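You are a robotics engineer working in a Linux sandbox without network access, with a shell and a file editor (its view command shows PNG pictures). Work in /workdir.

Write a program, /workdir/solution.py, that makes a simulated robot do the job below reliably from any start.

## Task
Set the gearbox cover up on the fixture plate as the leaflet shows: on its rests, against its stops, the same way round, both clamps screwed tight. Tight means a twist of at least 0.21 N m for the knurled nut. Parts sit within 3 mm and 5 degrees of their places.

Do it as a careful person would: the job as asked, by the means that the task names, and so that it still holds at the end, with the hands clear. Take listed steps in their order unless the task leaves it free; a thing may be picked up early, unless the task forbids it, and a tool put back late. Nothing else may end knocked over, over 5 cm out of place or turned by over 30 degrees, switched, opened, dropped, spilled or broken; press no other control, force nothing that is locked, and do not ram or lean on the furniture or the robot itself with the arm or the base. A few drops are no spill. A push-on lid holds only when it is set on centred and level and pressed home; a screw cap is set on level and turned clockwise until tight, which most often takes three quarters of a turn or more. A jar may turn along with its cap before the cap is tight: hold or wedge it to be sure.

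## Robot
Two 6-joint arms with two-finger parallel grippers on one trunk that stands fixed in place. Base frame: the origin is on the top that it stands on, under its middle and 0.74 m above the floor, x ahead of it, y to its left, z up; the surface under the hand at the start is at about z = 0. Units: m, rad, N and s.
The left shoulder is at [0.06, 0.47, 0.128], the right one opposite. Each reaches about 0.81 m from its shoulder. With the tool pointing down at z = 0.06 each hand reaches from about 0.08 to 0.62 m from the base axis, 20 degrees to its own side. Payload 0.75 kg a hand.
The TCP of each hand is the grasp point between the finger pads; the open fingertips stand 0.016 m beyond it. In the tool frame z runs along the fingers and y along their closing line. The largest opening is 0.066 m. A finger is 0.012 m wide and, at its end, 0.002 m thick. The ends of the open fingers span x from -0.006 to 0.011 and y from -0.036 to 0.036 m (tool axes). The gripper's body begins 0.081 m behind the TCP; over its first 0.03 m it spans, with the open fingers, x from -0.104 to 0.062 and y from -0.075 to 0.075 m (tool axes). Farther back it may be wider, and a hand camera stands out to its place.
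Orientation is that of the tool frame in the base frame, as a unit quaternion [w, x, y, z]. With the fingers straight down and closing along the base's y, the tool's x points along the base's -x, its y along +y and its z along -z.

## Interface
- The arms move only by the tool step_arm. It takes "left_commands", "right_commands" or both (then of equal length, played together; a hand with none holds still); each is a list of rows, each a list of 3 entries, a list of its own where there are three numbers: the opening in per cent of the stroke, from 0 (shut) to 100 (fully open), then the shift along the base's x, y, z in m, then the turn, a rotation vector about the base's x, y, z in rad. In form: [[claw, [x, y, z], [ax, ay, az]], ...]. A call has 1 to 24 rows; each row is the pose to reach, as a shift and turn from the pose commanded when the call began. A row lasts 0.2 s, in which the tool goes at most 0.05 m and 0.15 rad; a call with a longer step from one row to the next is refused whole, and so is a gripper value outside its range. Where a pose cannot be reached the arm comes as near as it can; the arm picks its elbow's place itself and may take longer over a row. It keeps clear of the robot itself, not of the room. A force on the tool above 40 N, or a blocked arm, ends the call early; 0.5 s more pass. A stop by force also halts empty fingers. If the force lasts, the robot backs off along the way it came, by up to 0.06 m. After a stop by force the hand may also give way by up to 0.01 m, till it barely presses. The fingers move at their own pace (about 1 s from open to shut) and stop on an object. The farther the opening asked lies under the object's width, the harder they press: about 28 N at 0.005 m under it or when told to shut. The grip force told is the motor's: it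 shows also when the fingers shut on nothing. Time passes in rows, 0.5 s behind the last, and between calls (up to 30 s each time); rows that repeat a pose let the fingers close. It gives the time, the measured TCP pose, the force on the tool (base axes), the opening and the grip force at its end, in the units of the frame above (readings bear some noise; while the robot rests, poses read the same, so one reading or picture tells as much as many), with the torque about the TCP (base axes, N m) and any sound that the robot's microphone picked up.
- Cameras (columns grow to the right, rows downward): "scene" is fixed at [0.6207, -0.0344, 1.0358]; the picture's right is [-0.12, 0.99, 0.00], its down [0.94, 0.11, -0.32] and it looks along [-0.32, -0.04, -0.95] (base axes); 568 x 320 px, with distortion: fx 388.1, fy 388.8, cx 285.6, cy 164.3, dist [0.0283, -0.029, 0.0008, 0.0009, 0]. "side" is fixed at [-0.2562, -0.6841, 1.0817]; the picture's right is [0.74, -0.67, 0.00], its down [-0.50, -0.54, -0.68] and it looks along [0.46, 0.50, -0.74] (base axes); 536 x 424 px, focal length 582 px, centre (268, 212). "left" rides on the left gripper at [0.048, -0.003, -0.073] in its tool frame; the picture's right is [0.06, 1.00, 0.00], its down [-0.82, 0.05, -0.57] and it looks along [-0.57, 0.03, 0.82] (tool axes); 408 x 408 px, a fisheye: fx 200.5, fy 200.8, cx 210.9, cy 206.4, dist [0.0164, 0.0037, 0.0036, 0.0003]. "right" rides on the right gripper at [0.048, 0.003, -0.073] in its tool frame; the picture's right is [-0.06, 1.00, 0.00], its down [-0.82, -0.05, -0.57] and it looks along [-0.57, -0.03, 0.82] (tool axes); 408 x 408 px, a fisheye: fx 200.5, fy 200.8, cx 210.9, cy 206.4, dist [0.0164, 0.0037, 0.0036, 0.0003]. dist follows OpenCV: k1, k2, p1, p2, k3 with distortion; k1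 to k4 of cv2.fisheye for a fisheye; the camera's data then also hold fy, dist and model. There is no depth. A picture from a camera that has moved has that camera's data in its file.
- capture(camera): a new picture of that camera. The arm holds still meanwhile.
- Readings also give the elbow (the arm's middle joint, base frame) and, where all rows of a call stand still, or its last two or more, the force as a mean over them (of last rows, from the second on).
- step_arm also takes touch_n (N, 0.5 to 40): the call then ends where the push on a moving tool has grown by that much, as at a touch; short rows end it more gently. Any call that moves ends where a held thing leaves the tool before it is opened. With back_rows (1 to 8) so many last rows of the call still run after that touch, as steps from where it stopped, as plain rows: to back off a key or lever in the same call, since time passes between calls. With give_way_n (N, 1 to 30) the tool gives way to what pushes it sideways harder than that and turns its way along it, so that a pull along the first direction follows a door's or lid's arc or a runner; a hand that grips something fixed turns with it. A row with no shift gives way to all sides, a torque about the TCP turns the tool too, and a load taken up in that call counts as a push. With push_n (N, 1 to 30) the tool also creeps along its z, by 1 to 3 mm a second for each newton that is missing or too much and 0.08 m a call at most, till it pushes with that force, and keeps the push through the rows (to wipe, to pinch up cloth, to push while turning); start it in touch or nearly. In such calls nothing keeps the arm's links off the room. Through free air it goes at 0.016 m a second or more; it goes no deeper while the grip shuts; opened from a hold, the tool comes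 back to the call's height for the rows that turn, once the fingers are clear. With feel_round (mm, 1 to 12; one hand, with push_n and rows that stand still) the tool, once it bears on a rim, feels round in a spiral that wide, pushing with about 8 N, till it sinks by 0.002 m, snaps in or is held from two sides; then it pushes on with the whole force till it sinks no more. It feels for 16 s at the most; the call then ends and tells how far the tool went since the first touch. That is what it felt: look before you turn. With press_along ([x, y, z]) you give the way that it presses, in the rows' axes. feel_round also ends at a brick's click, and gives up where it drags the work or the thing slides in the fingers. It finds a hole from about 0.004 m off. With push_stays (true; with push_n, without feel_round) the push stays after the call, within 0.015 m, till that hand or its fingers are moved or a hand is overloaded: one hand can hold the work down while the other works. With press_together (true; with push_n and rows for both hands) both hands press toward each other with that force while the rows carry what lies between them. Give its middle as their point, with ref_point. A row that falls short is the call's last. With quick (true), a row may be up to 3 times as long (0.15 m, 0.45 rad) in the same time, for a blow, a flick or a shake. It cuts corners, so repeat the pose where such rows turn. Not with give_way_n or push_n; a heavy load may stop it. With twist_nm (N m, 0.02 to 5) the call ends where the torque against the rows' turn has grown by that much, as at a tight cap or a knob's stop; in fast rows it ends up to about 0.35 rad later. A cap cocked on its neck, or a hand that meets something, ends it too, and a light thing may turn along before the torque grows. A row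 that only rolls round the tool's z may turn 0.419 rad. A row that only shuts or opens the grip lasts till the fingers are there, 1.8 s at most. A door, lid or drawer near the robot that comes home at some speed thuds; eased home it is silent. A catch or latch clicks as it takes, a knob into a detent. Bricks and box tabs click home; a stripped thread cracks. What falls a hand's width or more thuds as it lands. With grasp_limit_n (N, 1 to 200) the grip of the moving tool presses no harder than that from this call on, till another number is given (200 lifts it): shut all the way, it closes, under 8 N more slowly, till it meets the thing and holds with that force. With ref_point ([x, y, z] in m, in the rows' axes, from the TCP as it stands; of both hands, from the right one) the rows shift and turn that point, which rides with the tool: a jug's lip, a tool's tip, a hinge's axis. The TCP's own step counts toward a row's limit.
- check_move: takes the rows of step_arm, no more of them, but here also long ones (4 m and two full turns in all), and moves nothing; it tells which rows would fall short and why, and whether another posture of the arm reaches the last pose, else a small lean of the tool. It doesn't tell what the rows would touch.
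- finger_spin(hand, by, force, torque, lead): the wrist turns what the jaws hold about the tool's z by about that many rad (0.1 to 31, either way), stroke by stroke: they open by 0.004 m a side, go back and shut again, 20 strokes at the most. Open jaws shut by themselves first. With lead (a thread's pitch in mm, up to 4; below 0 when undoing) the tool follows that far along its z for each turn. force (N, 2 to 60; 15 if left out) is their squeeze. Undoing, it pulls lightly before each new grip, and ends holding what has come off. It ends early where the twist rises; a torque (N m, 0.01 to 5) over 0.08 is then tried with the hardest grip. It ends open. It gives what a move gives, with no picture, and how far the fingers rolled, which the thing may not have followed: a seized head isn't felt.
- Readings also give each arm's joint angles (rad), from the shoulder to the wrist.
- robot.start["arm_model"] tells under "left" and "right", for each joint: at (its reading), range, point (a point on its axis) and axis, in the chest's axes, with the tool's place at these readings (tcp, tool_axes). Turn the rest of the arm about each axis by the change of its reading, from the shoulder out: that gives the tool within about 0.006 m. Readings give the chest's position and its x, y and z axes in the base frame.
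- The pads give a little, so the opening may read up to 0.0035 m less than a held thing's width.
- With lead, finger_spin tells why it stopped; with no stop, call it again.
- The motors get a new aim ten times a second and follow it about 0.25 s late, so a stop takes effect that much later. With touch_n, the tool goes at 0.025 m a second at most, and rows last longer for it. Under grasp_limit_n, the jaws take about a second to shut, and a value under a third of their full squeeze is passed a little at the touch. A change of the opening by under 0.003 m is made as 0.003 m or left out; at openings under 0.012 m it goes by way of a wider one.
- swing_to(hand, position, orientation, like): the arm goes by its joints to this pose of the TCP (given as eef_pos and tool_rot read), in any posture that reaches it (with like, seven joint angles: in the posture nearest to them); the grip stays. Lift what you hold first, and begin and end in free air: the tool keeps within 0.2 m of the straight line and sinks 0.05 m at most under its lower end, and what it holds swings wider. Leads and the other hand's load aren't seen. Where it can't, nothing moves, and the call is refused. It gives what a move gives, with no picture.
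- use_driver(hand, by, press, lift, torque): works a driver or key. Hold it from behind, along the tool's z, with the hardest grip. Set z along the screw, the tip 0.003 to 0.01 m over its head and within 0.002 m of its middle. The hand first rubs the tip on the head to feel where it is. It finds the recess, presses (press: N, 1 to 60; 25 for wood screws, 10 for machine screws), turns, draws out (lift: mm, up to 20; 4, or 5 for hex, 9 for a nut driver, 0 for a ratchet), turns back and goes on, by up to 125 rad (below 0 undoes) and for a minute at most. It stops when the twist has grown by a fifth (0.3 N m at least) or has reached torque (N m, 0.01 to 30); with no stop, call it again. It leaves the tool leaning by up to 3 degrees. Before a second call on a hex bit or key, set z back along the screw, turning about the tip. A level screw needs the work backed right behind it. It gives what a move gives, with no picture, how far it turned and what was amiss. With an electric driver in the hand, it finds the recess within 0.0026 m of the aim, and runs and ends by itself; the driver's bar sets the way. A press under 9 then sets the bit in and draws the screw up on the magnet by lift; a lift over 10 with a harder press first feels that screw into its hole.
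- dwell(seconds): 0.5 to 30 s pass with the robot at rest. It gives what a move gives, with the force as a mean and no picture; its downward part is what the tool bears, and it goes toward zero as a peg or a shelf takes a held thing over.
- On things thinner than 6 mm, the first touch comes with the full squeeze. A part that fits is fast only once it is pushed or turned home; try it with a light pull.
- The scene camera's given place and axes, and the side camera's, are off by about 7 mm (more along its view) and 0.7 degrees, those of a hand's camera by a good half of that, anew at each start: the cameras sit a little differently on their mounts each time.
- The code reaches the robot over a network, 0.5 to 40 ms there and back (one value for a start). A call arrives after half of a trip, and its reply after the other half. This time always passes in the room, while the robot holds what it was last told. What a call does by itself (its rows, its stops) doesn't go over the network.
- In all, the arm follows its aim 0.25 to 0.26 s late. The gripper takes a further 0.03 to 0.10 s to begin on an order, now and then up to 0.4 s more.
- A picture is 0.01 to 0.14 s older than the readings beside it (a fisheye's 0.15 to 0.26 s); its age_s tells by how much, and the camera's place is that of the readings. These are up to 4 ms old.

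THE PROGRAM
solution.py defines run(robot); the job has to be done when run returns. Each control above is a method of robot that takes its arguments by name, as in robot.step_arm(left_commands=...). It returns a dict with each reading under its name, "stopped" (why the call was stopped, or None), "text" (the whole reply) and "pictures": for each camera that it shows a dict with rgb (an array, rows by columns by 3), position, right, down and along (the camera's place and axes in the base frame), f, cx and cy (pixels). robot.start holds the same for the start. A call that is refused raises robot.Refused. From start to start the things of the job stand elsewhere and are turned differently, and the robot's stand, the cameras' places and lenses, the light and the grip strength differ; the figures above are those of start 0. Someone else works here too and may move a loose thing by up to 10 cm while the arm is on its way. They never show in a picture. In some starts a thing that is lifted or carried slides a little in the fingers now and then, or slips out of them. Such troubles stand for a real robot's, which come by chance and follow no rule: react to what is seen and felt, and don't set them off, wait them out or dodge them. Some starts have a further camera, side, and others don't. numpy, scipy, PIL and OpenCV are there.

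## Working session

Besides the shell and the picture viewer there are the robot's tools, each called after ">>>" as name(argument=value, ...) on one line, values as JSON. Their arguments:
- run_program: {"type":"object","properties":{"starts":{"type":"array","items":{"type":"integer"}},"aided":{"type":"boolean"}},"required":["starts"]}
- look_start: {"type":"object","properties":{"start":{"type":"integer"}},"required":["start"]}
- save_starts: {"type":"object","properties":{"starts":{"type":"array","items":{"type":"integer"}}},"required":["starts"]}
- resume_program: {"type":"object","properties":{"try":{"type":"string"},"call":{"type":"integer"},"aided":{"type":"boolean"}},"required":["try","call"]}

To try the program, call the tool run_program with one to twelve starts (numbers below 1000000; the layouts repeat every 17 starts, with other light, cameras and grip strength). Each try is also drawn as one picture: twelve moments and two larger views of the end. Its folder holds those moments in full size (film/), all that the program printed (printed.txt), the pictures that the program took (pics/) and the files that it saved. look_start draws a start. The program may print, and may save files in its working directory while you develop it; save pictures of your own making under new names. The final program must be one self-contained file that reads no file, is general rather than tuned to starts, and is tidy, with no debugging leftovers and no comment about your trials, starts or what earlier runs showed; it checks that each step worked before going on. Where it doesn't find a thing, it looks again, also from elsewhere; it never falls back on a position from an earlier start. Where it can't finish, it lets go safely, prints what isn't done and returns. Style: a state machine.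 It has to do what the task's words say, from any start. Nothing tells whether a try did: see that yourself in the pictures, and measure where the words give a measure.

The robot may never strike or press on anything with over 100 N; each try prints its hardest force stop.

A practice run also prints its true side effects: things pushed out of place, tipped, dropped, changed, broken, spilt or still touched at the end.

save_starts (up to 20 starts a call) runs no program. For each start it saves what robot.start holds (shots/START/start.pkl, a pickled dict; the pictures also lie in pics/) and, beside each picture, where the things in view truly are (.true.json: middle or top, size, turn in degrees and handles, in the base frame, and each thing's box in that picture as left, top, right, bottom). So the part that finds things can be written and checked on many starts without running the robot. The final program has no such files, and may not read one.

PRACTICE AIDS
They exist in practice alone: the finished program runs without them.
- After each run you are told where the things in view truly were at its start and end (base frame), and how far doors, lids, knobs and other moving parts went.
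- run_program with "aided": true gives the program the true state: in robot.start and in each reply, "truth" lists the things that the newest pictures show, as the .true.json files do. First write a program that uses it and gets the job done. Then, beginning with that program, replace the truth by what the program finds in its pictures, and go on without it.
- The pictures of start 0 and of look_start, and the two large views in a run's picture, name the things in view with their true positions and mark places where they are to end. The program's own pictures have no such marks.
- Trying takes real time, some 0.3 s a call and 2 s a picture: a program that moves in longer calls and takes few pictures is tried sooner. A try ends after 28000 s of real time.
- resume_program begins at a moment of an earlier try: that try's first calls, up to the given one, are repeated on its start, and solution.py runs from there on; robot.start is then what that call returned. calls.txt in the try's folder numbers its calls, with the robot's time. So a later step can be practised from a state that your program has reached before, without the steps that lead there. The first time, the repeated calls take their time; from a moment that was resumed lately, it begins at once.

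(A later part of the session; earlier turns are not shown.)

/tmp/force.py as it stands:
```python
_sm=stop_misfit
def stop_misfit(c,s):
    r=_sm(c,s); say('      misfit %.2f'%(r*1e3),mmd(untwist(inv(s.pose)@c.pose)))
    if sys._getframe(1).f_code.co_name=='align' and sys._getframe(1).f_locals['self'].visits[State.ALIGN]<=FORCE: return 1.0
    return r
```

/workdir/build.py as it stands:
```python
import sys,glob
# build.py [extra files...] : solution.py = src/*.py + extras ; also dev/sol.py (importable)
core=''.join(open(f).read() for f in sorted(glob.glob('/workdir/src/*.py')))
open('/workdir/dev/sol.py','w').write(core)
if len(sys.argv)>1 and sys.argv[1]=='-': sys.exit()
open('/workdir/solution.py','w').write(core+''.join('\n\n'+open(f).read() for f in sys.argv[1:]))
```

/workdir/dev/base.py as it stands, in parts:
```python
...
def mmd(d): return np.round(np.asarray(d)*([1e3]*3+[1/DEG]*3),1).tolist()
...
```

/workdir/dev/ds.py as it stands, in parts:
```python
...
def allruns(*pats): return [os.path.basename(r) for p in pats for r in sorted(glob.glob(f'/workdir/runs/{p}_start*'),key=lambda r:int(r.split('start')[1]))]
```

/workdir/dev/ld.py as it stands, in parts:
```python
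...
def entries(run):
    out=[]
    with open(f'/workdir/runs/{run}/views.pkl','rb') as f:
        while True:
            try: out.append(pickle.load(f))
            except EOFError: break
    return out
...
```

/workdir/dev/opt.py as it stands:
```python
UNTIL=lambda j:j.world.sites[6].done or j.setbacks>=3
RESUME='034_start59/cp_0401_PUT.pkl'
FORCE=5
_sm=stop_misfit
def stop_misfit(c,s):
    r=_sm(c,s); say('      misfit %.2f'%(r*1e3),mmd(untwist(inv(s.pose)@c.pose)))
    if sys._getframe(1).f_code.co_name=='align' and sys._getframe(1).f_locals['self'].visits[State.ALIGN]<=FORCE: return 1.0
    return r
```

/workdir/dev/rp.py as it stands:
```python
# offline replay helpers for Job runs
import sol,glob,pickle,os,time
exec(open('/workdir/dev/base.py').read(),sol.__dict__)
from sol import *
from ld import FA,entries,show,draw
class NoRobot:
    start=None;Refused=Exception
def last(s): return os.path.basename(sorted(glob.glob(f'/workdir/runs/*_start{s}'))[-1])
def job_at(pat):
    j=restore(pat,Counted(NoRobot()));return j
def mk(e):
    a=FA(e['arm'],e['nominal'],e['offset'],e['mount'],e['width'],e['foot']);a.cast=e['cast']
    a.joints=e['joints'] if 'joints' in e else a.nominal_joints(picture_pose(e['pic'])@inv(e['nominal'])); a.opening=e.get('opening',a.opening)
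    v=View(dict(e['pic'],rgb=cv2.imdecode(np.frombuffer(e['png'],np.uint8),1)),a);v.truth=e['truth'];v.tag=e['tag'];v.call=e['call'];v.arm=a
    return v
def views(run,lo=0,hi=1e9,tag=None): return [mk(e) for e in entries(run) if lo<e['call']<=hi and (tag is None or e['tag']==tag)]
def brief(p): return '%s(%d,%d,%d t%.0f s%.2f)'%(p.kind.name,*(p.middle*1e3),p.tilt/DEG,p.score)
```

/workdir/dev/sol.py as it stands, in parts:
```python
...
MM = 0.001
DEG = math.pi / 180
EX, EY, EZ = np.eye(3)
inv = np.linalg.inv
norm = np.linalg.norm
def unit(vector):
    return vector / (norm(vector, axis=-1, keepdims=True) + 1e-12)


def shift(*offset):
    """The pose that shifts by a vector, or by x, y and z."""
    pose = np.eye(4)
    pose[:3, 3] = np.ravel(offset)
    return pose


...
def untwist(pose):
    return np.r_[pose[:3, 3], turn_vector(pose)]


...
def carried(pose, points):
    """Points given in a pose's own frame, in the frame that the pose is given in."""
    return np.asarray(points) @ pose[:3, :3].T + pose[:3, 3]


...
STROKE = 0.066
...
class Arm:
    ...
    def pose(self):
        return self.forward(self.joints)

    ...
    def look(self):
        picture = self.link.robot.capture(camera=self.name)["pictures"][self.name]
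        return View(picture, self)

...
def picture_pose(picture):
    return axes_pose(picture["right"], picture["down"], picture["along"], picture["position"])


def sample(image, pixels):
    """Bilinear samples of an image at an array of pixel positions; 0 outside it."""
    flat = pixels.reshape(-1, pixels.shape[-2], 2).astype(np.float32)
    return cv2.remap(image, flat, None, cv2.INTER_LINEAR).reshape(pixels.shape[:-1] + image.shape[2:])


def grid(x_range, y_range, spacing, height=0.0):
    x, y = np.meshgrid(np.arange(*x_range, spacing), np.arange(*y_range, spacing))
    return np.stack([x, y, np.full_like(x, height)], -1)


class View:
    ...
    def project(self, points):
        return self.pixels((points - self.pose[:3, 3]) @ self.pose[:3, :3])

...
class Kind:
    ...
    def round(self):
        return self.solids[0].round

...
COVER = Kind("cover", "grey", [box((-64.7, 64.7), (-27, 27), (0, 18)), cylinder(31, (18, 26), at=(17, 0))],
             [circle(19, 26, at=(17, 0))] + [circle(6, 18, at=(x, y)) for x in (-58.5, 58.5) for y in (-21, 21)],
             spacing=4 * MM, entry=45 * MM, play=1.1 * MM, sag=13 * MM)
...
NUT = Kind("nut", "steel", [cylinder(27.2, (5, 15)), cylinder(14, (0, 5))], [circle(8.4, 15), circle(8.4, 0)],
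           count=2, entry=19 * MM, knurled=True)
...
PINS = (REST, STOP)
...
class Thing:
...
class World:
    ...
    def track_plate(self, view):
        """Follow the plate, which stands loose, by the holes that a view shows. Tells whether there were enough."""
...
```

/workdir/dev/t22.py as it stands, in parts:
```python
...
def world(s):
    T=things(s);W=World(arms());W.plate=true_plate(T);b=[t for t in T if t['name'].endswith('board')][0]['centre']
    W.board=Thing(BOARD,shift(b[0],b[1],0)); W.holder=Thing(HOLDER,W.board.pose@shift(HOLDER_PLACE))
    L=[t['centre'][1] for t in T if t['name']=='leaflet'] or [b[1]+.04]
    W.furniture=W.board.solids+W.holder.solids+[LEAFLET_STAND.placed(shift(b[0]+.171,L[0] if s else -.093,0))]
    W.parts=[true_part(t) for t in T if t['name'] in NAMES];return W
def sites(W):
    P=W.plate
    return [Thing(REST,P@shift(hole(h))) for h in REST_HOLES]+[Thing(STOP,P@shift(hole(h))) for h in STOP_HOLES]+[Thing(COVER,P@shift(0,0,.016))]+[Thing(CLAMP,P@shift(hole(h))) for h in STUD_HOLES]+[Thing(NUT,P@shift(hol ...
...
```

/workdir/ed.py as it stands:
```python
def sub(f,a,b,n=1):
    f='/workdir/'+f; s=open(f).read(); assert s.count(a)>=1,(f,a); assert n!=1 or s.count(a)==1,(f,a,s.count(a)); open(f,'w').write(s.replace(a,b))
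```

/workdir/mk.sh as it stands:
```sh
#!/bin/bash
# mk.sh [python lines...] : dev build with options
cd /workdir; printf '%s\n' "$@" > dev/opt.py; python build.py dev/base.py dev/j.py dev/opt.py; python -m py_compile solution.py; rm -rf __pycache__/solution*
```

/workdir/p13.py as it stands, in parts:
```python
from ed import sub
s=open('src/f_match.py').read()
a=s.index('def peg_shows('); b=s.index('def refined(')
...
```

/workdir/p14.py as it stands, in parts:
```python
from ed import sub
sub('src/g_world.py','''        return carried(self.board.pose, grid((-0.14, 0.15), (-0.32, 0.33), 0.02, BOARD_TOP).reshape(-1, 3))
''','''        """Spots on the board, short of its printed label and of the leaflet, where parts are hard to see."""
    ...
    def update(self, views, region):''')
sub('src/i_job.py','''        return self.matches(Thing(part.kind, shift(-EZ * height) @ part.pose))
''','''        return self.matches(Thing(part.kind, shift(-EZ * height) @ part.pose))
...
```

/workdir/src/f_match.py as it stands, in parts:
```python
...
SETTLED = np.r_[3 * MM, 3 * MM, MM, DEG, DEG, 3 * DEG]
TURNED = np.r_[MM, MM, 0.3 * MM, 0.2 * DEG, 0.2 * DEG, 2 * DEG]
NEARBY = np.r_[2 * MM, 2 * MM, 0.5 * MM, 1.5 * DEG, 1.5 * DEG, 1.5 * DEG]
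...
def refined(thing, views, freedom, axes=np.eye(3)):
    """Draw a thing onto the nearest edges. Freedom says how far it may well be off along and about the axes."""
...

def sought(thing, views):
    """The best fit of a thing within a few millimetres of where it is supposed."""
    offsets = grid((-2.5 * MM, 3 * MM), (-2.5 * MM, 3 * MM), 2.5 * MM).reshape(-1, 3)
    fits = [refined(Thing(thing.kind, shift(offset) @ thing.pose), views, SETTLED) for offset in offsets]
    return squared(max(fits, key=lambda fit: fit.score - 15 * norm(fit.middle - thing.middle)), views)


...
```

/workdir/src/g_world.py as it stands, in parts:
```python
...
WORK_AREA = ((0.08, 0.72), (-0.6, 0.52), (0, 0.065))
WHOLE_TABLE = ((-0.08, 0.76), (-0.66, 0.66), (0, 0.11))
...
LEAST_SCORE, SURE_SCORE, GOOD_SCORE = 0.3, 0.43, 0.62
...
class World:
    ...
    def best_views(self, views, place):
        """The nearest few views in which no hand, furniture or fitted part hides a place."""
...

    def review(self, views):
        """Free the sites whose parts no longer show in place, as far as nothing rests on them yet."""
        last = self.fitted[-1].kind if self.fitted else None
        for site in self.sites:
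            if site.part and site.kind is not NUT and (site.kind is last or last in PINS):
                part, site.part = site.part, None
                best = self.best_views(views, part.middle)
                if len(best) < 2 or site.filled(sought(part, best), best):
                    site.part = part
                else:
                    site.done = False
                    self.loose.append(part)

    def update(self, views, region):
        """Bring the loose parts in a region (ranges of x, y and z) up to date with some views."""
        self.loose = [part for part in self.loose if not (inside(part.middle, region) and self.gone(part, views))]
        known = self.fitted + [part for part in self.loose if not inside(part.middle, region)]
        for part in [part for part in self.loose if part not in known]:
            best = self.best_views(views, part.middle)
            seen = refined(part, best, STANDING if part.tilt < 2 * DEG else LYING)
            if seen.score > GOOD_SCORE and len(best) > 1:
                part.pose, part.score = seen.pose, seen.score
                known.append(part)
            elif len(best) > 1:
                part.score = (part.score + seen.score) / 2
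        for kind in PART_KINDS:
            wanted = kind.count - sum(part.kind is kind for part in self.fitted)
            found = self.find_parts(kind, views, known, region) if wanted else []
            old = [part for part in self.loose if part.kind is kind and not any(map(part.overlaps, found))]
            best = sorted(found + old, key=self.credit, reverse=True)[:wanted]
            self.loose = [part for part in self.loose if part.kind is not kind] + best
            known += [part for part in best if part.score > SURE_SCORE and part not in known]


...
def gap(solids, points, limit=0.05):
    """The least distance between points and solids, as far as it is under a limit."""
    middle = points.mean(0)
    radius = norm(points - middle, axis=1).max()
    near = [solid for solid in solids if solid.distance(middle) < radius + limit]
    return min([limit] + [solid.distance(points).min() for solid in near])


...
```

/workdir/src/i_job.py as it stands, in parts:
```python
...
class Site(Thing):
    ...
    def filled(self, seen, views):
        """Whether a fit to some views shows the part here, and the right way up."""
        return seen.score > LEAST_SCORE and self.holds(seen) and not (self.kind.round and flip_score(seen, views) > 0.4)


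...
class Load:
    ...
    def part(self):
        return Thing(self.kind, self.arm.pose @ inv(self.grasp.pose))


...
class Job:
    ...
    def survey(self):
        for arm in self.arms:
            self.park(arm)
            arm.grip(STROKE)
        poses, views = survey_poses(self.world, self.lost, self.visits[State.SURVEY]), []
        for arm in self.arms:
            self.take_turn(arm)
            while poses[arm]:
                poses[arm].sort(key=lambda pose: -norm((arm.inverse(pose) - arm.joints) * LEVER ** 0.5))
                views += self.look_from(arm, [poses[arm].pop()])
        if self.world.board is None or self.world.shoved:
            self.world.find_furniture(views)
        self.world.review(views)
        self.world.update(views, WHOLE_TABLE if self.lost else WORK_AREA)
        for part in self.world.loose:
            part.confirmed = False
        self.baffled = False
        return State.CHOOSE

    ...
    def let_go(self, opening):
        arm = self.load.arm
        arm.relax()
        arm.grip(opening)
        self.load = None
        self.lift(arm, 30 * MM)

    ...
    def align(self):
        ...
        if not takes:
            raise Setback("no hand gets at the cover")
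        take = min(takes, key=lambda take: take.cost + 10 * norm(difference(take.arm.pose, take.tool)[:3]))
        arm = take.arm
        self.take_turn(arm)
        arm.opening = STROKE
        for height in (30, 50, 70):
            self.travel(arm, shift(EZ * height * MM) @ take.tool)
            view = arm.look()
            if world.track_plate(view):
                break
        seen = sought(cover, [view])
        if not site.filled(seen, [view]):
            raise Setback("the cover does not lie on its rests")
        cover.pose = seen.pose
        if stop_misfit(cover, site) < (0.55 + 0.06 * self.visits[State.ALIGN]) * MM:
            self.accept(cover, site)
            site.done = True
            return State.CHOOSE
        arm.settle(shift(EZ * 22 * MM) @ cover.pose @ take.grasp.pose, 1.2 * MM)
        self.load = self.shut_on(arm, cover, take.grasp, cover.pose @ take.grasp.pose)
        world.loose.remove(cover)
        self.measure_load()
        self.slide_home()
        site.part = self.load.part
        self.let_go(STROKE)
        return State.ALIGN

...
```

```bash
cd /workdir; grep -v -E "grip|sought|settle|plate \[[-0-9.]+, [-0-9.]+, [-0-9.]+\]$" runs/038_start59/log.txt | cut -c1-150
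```

```text
    #405 in hand [3.8, 0.2, 11.0] change [0.0, -0.0, 0.1, -0.0, 0.0, -0.0] err[0.2, 0.1, 0.0] t0/1
    #413+1 lower aim -5 at [0.6, -1.3, 0.0, -0.4, 0.1, 0.4] F [3.9, -6.9, 10.5]
      misfit 0.40 [-0.2, 0.3, 0.0, -0.0, -0.4, 0.1]
      misfit 0.36 [0.0, 0.3, 0.0, -0.1, -0.5, 0.0]
      misfit 0.56 [0.5, 0.5, 0.1, 0.3, -0.6, 0.1]
      misfit 0.17 [0.0, 0.1, -0.1, 0.1, -0.5, -0.1]
#401 PUT 2s cpu t=847 
    COVER on plate [-0.3, 0.8, 15.7, -0.0, 0.0, -0.0] TRUE [0.0, 1.0] z63 yaw 0 tilt 0 stops 000
#434 CHECK 0s cpu t=848 
#436 CHOOSE 0s cpu t=848 cover <- cover(344,-39,58 t0 s0.84) L16>L16 site 1.2
    COVER on plate [-0.2, 0.7, 15.6, -0.0, 0.1, -0.0] TRUE [0.0, 1.0] z63 yaw 0 tilt 0 stops 000
      misfit 0.39 [0.4, -0.2, -0.4, -0.0, 0.1, -0.0]
    #446 in hand [4.1, -0.3, 12.2] change [0.3, -0.3, -0.1, -0.0, 0.0, -0.0] err[-0.4, -0.5, -1.4] t0/0
      misfit 0.31 [0.1, -0.2, -0.5, 0.3, 0.2, 0.1]
#436 ALIGN 1s cpu t=868 
    COVER on plate [-2.9, 1.9, 17.8, 0.5, 0.2, -0.4] TRUE [-1.0, 1.0] z63 yaw 0 tilt 0 stops 112
#454 ALIGN SETBACK 1s cpu t=869 
#456 RECOVER 0s cpu t=882 
#460 SURVEY 41s cpu t=976 cover(345,-38,60 t0 s0.76) clamp(433,-228,59 t0 s0.85) clamp(433,-309,58 t0 s0.80) rest(355,-39,42 t0 s0.46) rest(331,9,41 t
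#504 CHOOSE 14s cpu t=976 rest at C3 <- rest(355,-39,42 t0 s0.46) None
#504 INSPECT 8s cpu t=1018 rest at C3 <- rest(355,-39,42 t0 s0.46) None err[-1.3, 0.1, 0.0] t0/0
#510 CHOOSE 7s cpu t=1018 rest at C3 <- rest(331,9,41 t0 s0.19) None
#510 INSPECT 11s cpu t=1057 rest at C3 <- rest(331,9,41 t0 s0.19) None err[-0.8, -0.5, -0.0] t0/0
#520 CHOOSE 2s cpu t=1057 rest at C3 <- rest(331,-90,41 t0 s0.18) None
#520 INSPECT SETBACK 10s cpu t=1086 rest at C3 <- rest(331,-90,41 t0 s0.18) None err[0.3, -0.3, -0.3] t0/0
#529 RECOVER 0s cpu t=1100 
#533 SURVEY 52s cpu t=1263 cover(345,-38,58 t0 s0.65) clamp(432,-229,59 t0 s0.81) clamp(433,-309,59 t0 s0.75) nut(409,-401,14 t53 s0.55) nut(354,-263,
#605 CHOOSE SETBACK 0s cpu t=1263 rest at C3 <- rest(331,-90,41 t0 s0.18) None
```

```bash
cd /workdir && python - <<'E'
from ed import sub
sub('src/f_match.py','''TURNED = np.r_''','''LEVEL = np.r_[3 * MM, 3 * MM, 0.02 * MM, 0.02 * DEG, 0.02 * DEG, 3 * DEG]
TURNED = np.r_''')
sub('src/f_match.py','''def sought(thing, views):
''','''def sought(thing, views, freedom=SETTLED):
''')
sub('src/f_match.py','''views, SETTLED) for offset in offsets]''','''views, freedom) for offset in offsets]''')
E
python build.py - ; cd dev; python - <<'E'
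from ds import *
j=job_at('038_start59/cp_0454_ALIGN.pkl'); w=j.world; site=w.sites[6]
V=views('038_start59',454,457,'ALIGN'); v=V[0]
print(w.track_plate(v))
for fr,nm in ((SETTLED,'settled'),(LEVEL,'level')):
    for g in (site.part,Thing(COVER,site.pose)):
        offs=grid((-2.5*MM,3*MM),(-2.5*MM,3*MM),2.5*MM).reshape(-1,3)
        fits=[refined(Thing(COVER,shift(o)@g.pose),[v],fr) for o in offs]
        print(nm,[(mmd(untwist(inv(w.plate)@f.pose))[:3],round(float(f.score),2)) for f in fits][:9:2])
        s=sought(g,[v],fr); print('  ->',mmd(untwist(inv(w.plate)@s.pose)),s.score)
E
```

```text
True
settled [([2.1, -2.3, 18.1], 0.14), ([2.5, 2.2, 18.1], 0.33), ([-0.4, 0.4, 18.5], 0.45), ([-1.8, -1.4, 18.2], 0.26), ([-2.9, 1.9, 17.8], 0.58)]
  -> [-2.9, 1.9, 17.8, 0.5, 0.2, -0.4] 0.5811896345903957
settled [([2.1, -1.7, 16.0], 0.09), ([2.8, 2.5, 16.2], 0.3), ([-0.8, 1.2, 15.6], 0.85), ([-2.2, -1.4, 16.0], 0.25), ([-1.7, 1.5, 16.1], 0.75)]
  -> [-0.8, 1.2, 15.6, -0.0, 0.0, 0.1] 0.8532252787257456
level [([2.0, -1.9, 18.3], 0.13), ([2.7, 2.2, 18.3], 0.32), ([-0.4, 0.5, 18.3], 0.45), ([-1.8, -1.6, 18.3], 0.25), ([-2.6, 2.1, 18.3], 0.5)]
  -> [-0.6, 2.2, 18.3, 0.5, -0.2, 0.2] 0.5412702555325553
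level [([2.2, -1.8, 16.0], 0.1), ([2.7, 2.6, 16.0], 0.29), ([-1.1, 1.2, 16.0], 0.85), ([-1.8, -1.6, 16.0], 0.26), ([-1.6, 1.5, 16.0], 0.76)]
  -> [-1.1, 1.3, 16.0, -0.0, 0.0, 0.1] 0.8487802089376028
```

```bash
cd /workdir && python - <<'E'
from ed import sub
sub('src/f_match.py','''LEVEL = np.r_[3 * MM, 3 * MM, 0.02 * MM, 0.02 * DEG, 0.02 * DEG, 3 * DEG]
''','')
sub('src/f_match.py','''def sought(thing, views, freedom=SETTLED):
''','''def sought(thing, views):
''')
sub('src/f_match.py','''views, freedom) for offset in offsets]''','''views, SETTLED) for offset in offsets]''')
sub('src/i_job.py','''            view = arm.look()
            if world.track_plate(view):
                break
        seen = sought(cover, [view])
        if not site.filled(seen, [view]):
''','''            view = arm.look()
            tracked, seen = world.track_plate(view), sought(Thing(COVER, site.pose), [view])
            if tracked and seen.score > GOOD_SCORE:
                break
        if not site.filled(seen, [view]):
''')
sub('src/i_job.py','''        site.part = self.load.part
        self.let_go(STROKE)
''','''        site.part = Thing(COVER, site.pose)
        self.let_go(STROKE)
''')
sub('src/i_job.py','''        self.world.review(views)
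        self.world.update(views, WHOLE_TABLE if self.lost else WORK_AREA)
''','''        region = WHOLE_TABLE if self.lost else WORK_AREA
        self.world.update(views, region)
        if self.world.review(views):
            self.world.update(views, region)
''')
s=open('src/g_world.py').read()
a=s.index('    def review(self, views):'); b=s.index('    def update(self, views, region):')
s=s[:a]+'''    def covered(self, part):
        """Whether another part lies over a part."""
        others = [solid for other in self.parts if other is not part for solid in other.solids]
        return gap(others, part.middle + np.arange(10, 50, 4)[:, None] * MM * EZ) < MM

    def review(self, views):
        """Free the sites whose parts no longer show in place, as far as nothing rests on them yet.
        Tells whether there were any."""
        fitted = self.fitted
        for site in self.sites:
            latest = site.part and (site.kind is fitted[-1].kind or fitted[-1].kind in PINS)
            if latest and site.kind is not NUT and not self.covered(site.part):
                part, site.part = site.part, None
                best = self.best_views(views, part.middle)
                if len(best) < 2 or site.filled(sought(part, best), best):
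                    site.part = part
                else:
                    site.done = False
                    self.loose.append(part)
        return len(self.fitted) < len(fitted)

'''+s[b:]
open('src/g_world.py','w').write(s)
E
python build.py - ; cd dev; python - <<'E'
from ds import *
j=job_at('038_start59/cp_0460_SURVEY.pkl'); w=j.world
V=views('038_start59',460,504,'SURVEY')
t=time.time(); w.update(V,WORK_AREA); print([w.covered(p) for p in w.fitted], w.review(V), [s.done for s in w.sites], ' '.join(map(brief,w.loose)), time.time()-t)
# the cover unknown to the world (as after a drop)
j=job_at('038_start59/cp_0460_SURVEY.pkl'); w=j.world; w.loose=[p for p in w.loose if p.kind is not COVER]
w.update(V,WORK_AREA); print([w.covered(p) for p in w.fitted], w.review(V), [s.done for s in w.sites], ' '.join(map(brief,w.loose)))
E
```

```text
[np.True_, np.True_, np.True_, np.False_, np.False_, np.False_] False [True, True, True, True, True, True, False, False, False, False, False] cover(345,-38,60 t0 s0.76) clamp(433,-228,59 t0 s0.85) clamp(433,-309,58 t0 s0.80) nut(409,-401,14 t53 s0.54) nut(354,-263,22 t0 s0.42) 21.63536310195923
[np.True_, np.True_, np.True_, np.False_, np.False_, np.False_] False [True, True, True, True, True, True, False, False, False, False, False] cover(345,-38,59 t0 s0.78) clamp(433,-228,59 t0 s0.85) clamp(433,-309,58 t0 s0.80) nut(409,-401,14 t53 s0.54) nut(354,-263,22 t0 s0.42)
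```

```bash
cd /workdir && ./mk.sh "UNTIL=lambda j:j.world.sites[6].done or j.setbacks>=3" "RESUME='034_start59/cp_0401_PUT.pkl'" "FORCE=6" "$(cat /tmp/force.py)"
```

```text
(no output)
```

>>> resume_program(try="034_start59", call=401, aided=true)

```text
start 59: the program ran to its end; ended at 960 s after 143 calls; force stops 0; side effects: none; picture: runs/039_start59/film.png
truly, at the start (base frame, m): fixture plate middle [0.342, -0.04, 0.054], turned -90.0 degrees; rest button middle [0.37, 0.185, 0.025], turned -76.0 degrees; rest button middle [0.343, 0.233, 0.025], turned -68.0 degrees; rest button middle [0.459, 0.299, 0.025], turned -159.0 degrees; stop post middle [0.479, 0.077, 0.033], turned -36.0 degrees; stop post middle [0.398, 0.28, 0.033], turned 103.0 degrees; stop post middle [0.333, 0.17, 0.033], turned 23.0 degrees; cast gearbox cover middle [0.472, 0.19, 0.025], turned 93.0 degrees; heel clamp middle [0.43, -0.23, 0.041], turned -90.0 degrees; heel clamp middle [0.43, -0.31, 0.041], turned -90.0 degrees; knurled nut middle [0.351, -0.264, 0.02], turned 149.0 degrees; knurled nut middle [0.406, -0.4, 0.012], turned -65.0 degrees; measuring fixture kit board middle [0.372, -0.04, 0.012], turned -90.0 degrees; clamp holder middle [0.432, -0.27, 0.036], turned -90.0 degrees; red banana plug middle [0.252, 0.345, 0.006], turned -90.0 degrees; red banana plug middle [0.252, 0.385, 0.006], turned -90.0 degrees
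truly, at the end (base frame, m): fixture plate middle [0.342, -0.04, 0.054], turned -90.0 degrees; rest button middle [0.355, -0.04, 0.037], turned -61.0 degrees; rest button middle [0.329, -0.09, 0.037], turned -20.0 degrees; rest button middle [0.33, 0.01, 0.037], turned -129.0 degrees; stop post middle [0.38, -0.09, 0.045], turned 27.0 degrees; stop post middle [0.38, 0.01, 0.045], turned 102.0 degrees; stop post middle [0.355, 0.035, 0.045], turned 9.0 degrees; cast gearbox cover middle [0.343, -0.039, 0.063], turned -90.0 degrees; heel clamp middle [0.43, -0.23, 0.041], turned -90.0 degrees; heel clamp middle [0.43, -0.31, 0.041], turned -90.0 degrees; knurled nut middle [0.351, -0.264, 0.02], turned 149.0 degrees; knurled nut middle [0.406, -0.401, 0.012], turned -66.0 degrees; measuring fixture kit board middle [0.372, -0.04, 0.012], turned -90.0 degrees; black banana plug middle [0.252, -0.425, 0.006], turned -90.0 degrees; black banana plug middle [0.252, -0.465, 0.006], turned -90.0 degrees; green banana plug middle [0.252, -0.51, 0.006], turned -90.0 degrees
```

```bash
cd /workdir; grep -E "COVER|ALIGN|PUT" runs/039_start59/log.txt | cut -c1-150
```

```text
#401 PUT 1s cpu t=838 
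    COVER on plate [-0.4, 0.7, 15.6, 0.0, 0.1, -0.1] TRUE [-1.0, 1.0] z63 yaw 0 tilt 0 stops 000
#430 ALIGN 1s cpu t=868 
    COVER on plate [-0.8, 0.7, 15.6, -0.0, 0.1, 0.1] TRUE [-1.0, 1.0] z63 yaw 0 tilt 0 stops 000
    COVER on plate [-0.4, 0.4, 15.8, 0.0, 0.1, 0.1] TRUE [-1.0, 1.0] z63 yaw 0 tilt 0 stops 000
#457 ALIGN 1s cpu t=886 
    COVER on plate [-0.6, 0.8, 15.6, -0.0, 0.1, -0.0] TRUE [-1.0, 1.0] z63 yaw 0 tilt 0 stops 001
#473 ALIGN 1s cpu t=903 
    COVER on plate [-0.7, 0.9, 15.7, 0.0, 0.1, 0.2] TRUE [-1.0, 1.0] z63 yaw 0 tilt 0 stops 102
#490 ALIGN 1s cpu t=917 
    COVER on plate [-0.6, 1.2, 15.6, -0.0, 0.1, 0.1] TRUE [-1.0, 1.0] z63 yaw 0 tilt 0 stops 012
    COVER on plate [-0.6, 1.1, 15.8, -0.0, 0.1, 0.1] TRUE [-1.0, 1.0] z63 yaw 0 tilt 0 stops 012
#503 ALIGN 1s cpu t=939 
    COVER on plate [-0.9, 0.9, 15.8, -0.1, 0.1, 0.2] TRUE [-1.0, 1.0] z63 yaw 0 tilt 0 stops 102
#524 ALIGN 1s cpu t=958 
    COVER on plate [-0.8, 0.8, 15.8, -0.0, 0.1, 0.1] TRUE [-1.0, 1.0] z63 yaw 0 tilt 0 stops 101
#542 ALIGN 1s cpu t=960 
```

```bash
cd /workdir && ls -t v | head -60 | tr '\n' ' '; echo; cat runs/034_*/replies.txt | grep -o -i -E "sound[^|]*" | sort | uniq -c | sort -rn | head; for s in 58 59 61 62 63 64 65 66; do echo $s $(grep draw_up runs/034_start$s/log.txt | awk '{print $3"/"$NF}'); done
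```

```text
a.png b.png c.png g3.png g2.png g1.png g0.png d.png 
58 0.37/33 0.37/33
59 0.41/30 0.41/30
61 0.37/33 0.35/33
62 0.38/33 0.34/33
63 0.34/32 0.43/33
64 0.36/33 0.33/34
65 0.34/33 0.33/33
66 0.33/33 0.40/33
```

```bash
cd /workdir/dev && cat > t93.py <<'E'
from ds import *
# rectified leaflet and board label from the nearest hand views
def rect(v,origin,ex,ey,w,h,res):
    u,vv=np.meshgrid(np.arange(0,w,res),np.arange(0,h,res))
    P=origin+u[...,None]*ex+vv[...,None]*ey
    px=v.project(P).astype(np.float32)
    return cv2.remap(v.img,px[...,0],px[...,1],cv2.INTER_CUBIC), sample(v.free,px).mean(), np.linalg.norm(px[0,0]-px[-1,-1])
def allv(run):
    out=[]
    for e in entries(run):
        if e['tag'] in('SURVEY','INSPECT'):
            v=mk(e); v.img=cv2.imdecode(np.frombuffer(e['png'],np.uint8),1); out.append(v)
    return out
tiles=[]
for run in allruns('034','029'):
    j=job_at(sorted(glob.glob(f'/workdir/runs/{run}/cp_*_PICK.pkl'))[0].split('runs/')[1]); B=j.world.board.pose
    V=allv(run)
    R=[rect(v,carried(B,[0.15,0.09,0.012]),-B[:3,1],-B[:3,0],0.22,0.075,0.0008) for v in V]
    tiles.append(max(R,key=lambda r:(r[1]>0.98)*r[2])[0])
im=np.vstack([np.hstack(tiles[k:k+4]) for k in range(0,16,4)])
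cv2.imwrite('/workdir/v/a.png',im[...,::-1])
E
python t93.py
```

```text
(no output)
```

View /workdir/v/a.png

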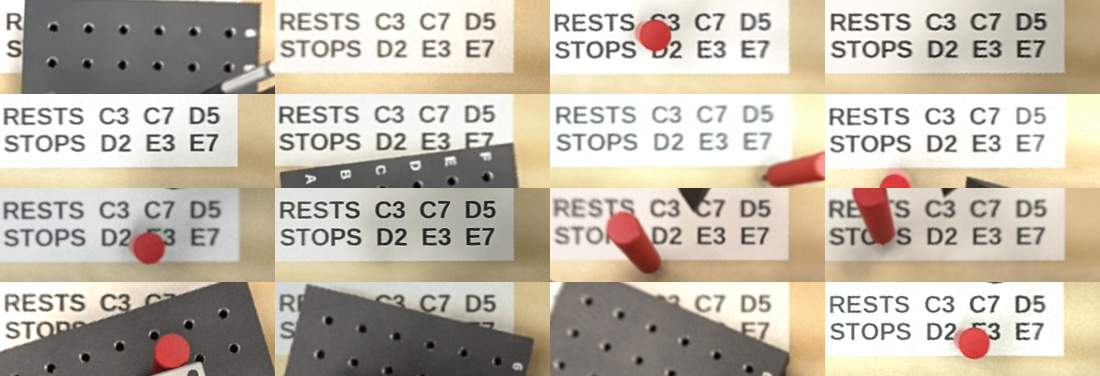

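```bash
cd /workdir/dev && cat > t94.py <<'E'
from ds import *
acc=None
best=[]
for run in allruns('034'):
    j=job_at(sorted(glob.glob(f'/workdir/runs/{run}/cp_*_PICK.pkl'))[0].split('runs/')[1]); s=j.world.furniture[-1]
    L=s.pose@shift(-s.half[0],0,-s.half[2])
    u,vv=np.meshgrid(np.arange(0.21,-0.21,-0.0005),np.arange(0.292,0,-0.0005))
    P=carried(L,np.stack([0*u,u,vv],-1))
    for e in entries(run):
        a=FA(e['arm'],e['nominal'],e['offset'],e['mount'],e['width'],e['foot'])
        pp=picture_pose(e['pic']); c=carried(L,[0,0,0.12]); d=c-pp[:3,3]
        if norm(d)<0.33 and unit(d)@pp[:3,2]>0.6 and unit(d)@L[:3,0]>0.75: best.append((norm(d),run,e,P))
best.sort(key=lambda b:b[0]); print(len(best))
out=[]
for d,run,e,P in best[:40]:
    v=mk(e); img=cv2.imdecode(np.frombuffer(e['png'],np.uint8),1); px=v.project(P).astype(np.float32)
    out.append((sample(v.free,px).mean()/d**0.5,cv2.remap(img,px[...,0],px[...,1],cv2.INTER_CUBIC)))
out.sort(key=lambda o:-o[0])
cv2.imwrite('/workdir/v/a.png',np.hstack([o[1] for o in out[:2]])[...,::-1])
E
python t94.py
```

```text
87
```

View /workdir/v/a.png

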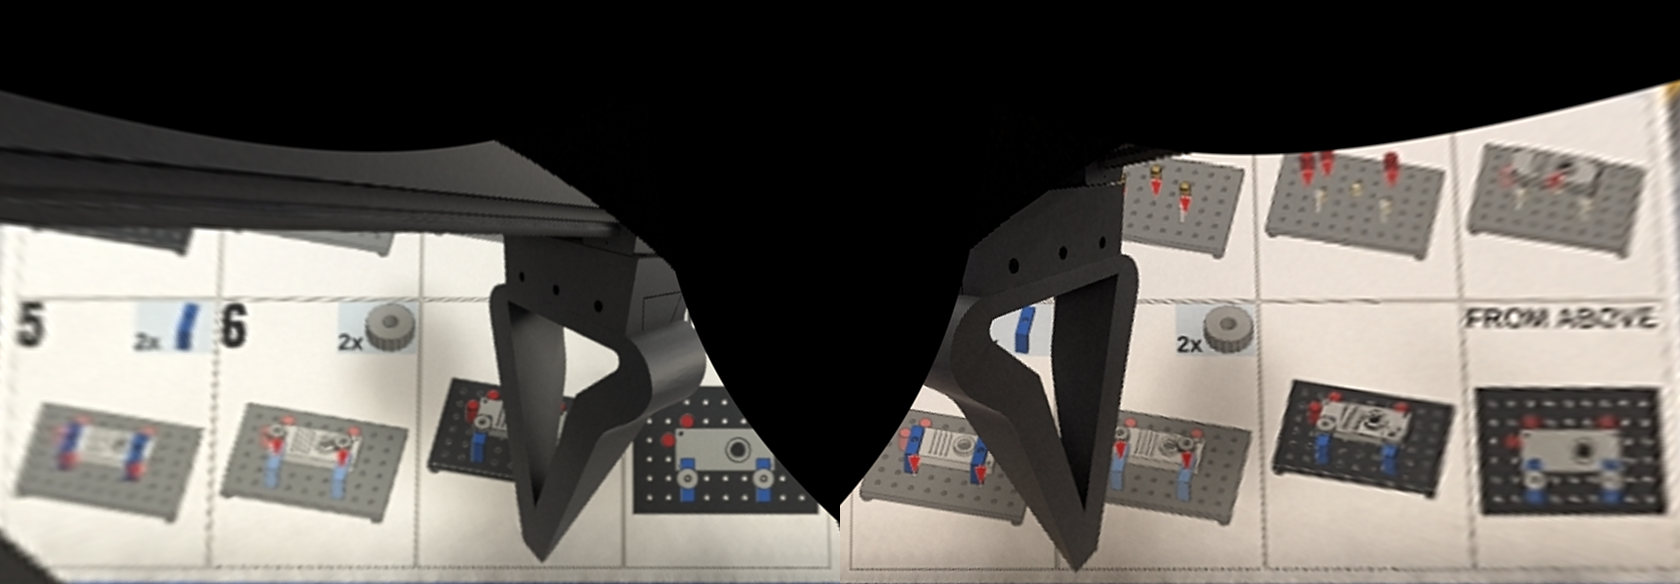

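```bash
cd /workdir && ./mk.sh "UNTIL=lambda j:j.setbacks>=9"
```

```text
(no output)
```

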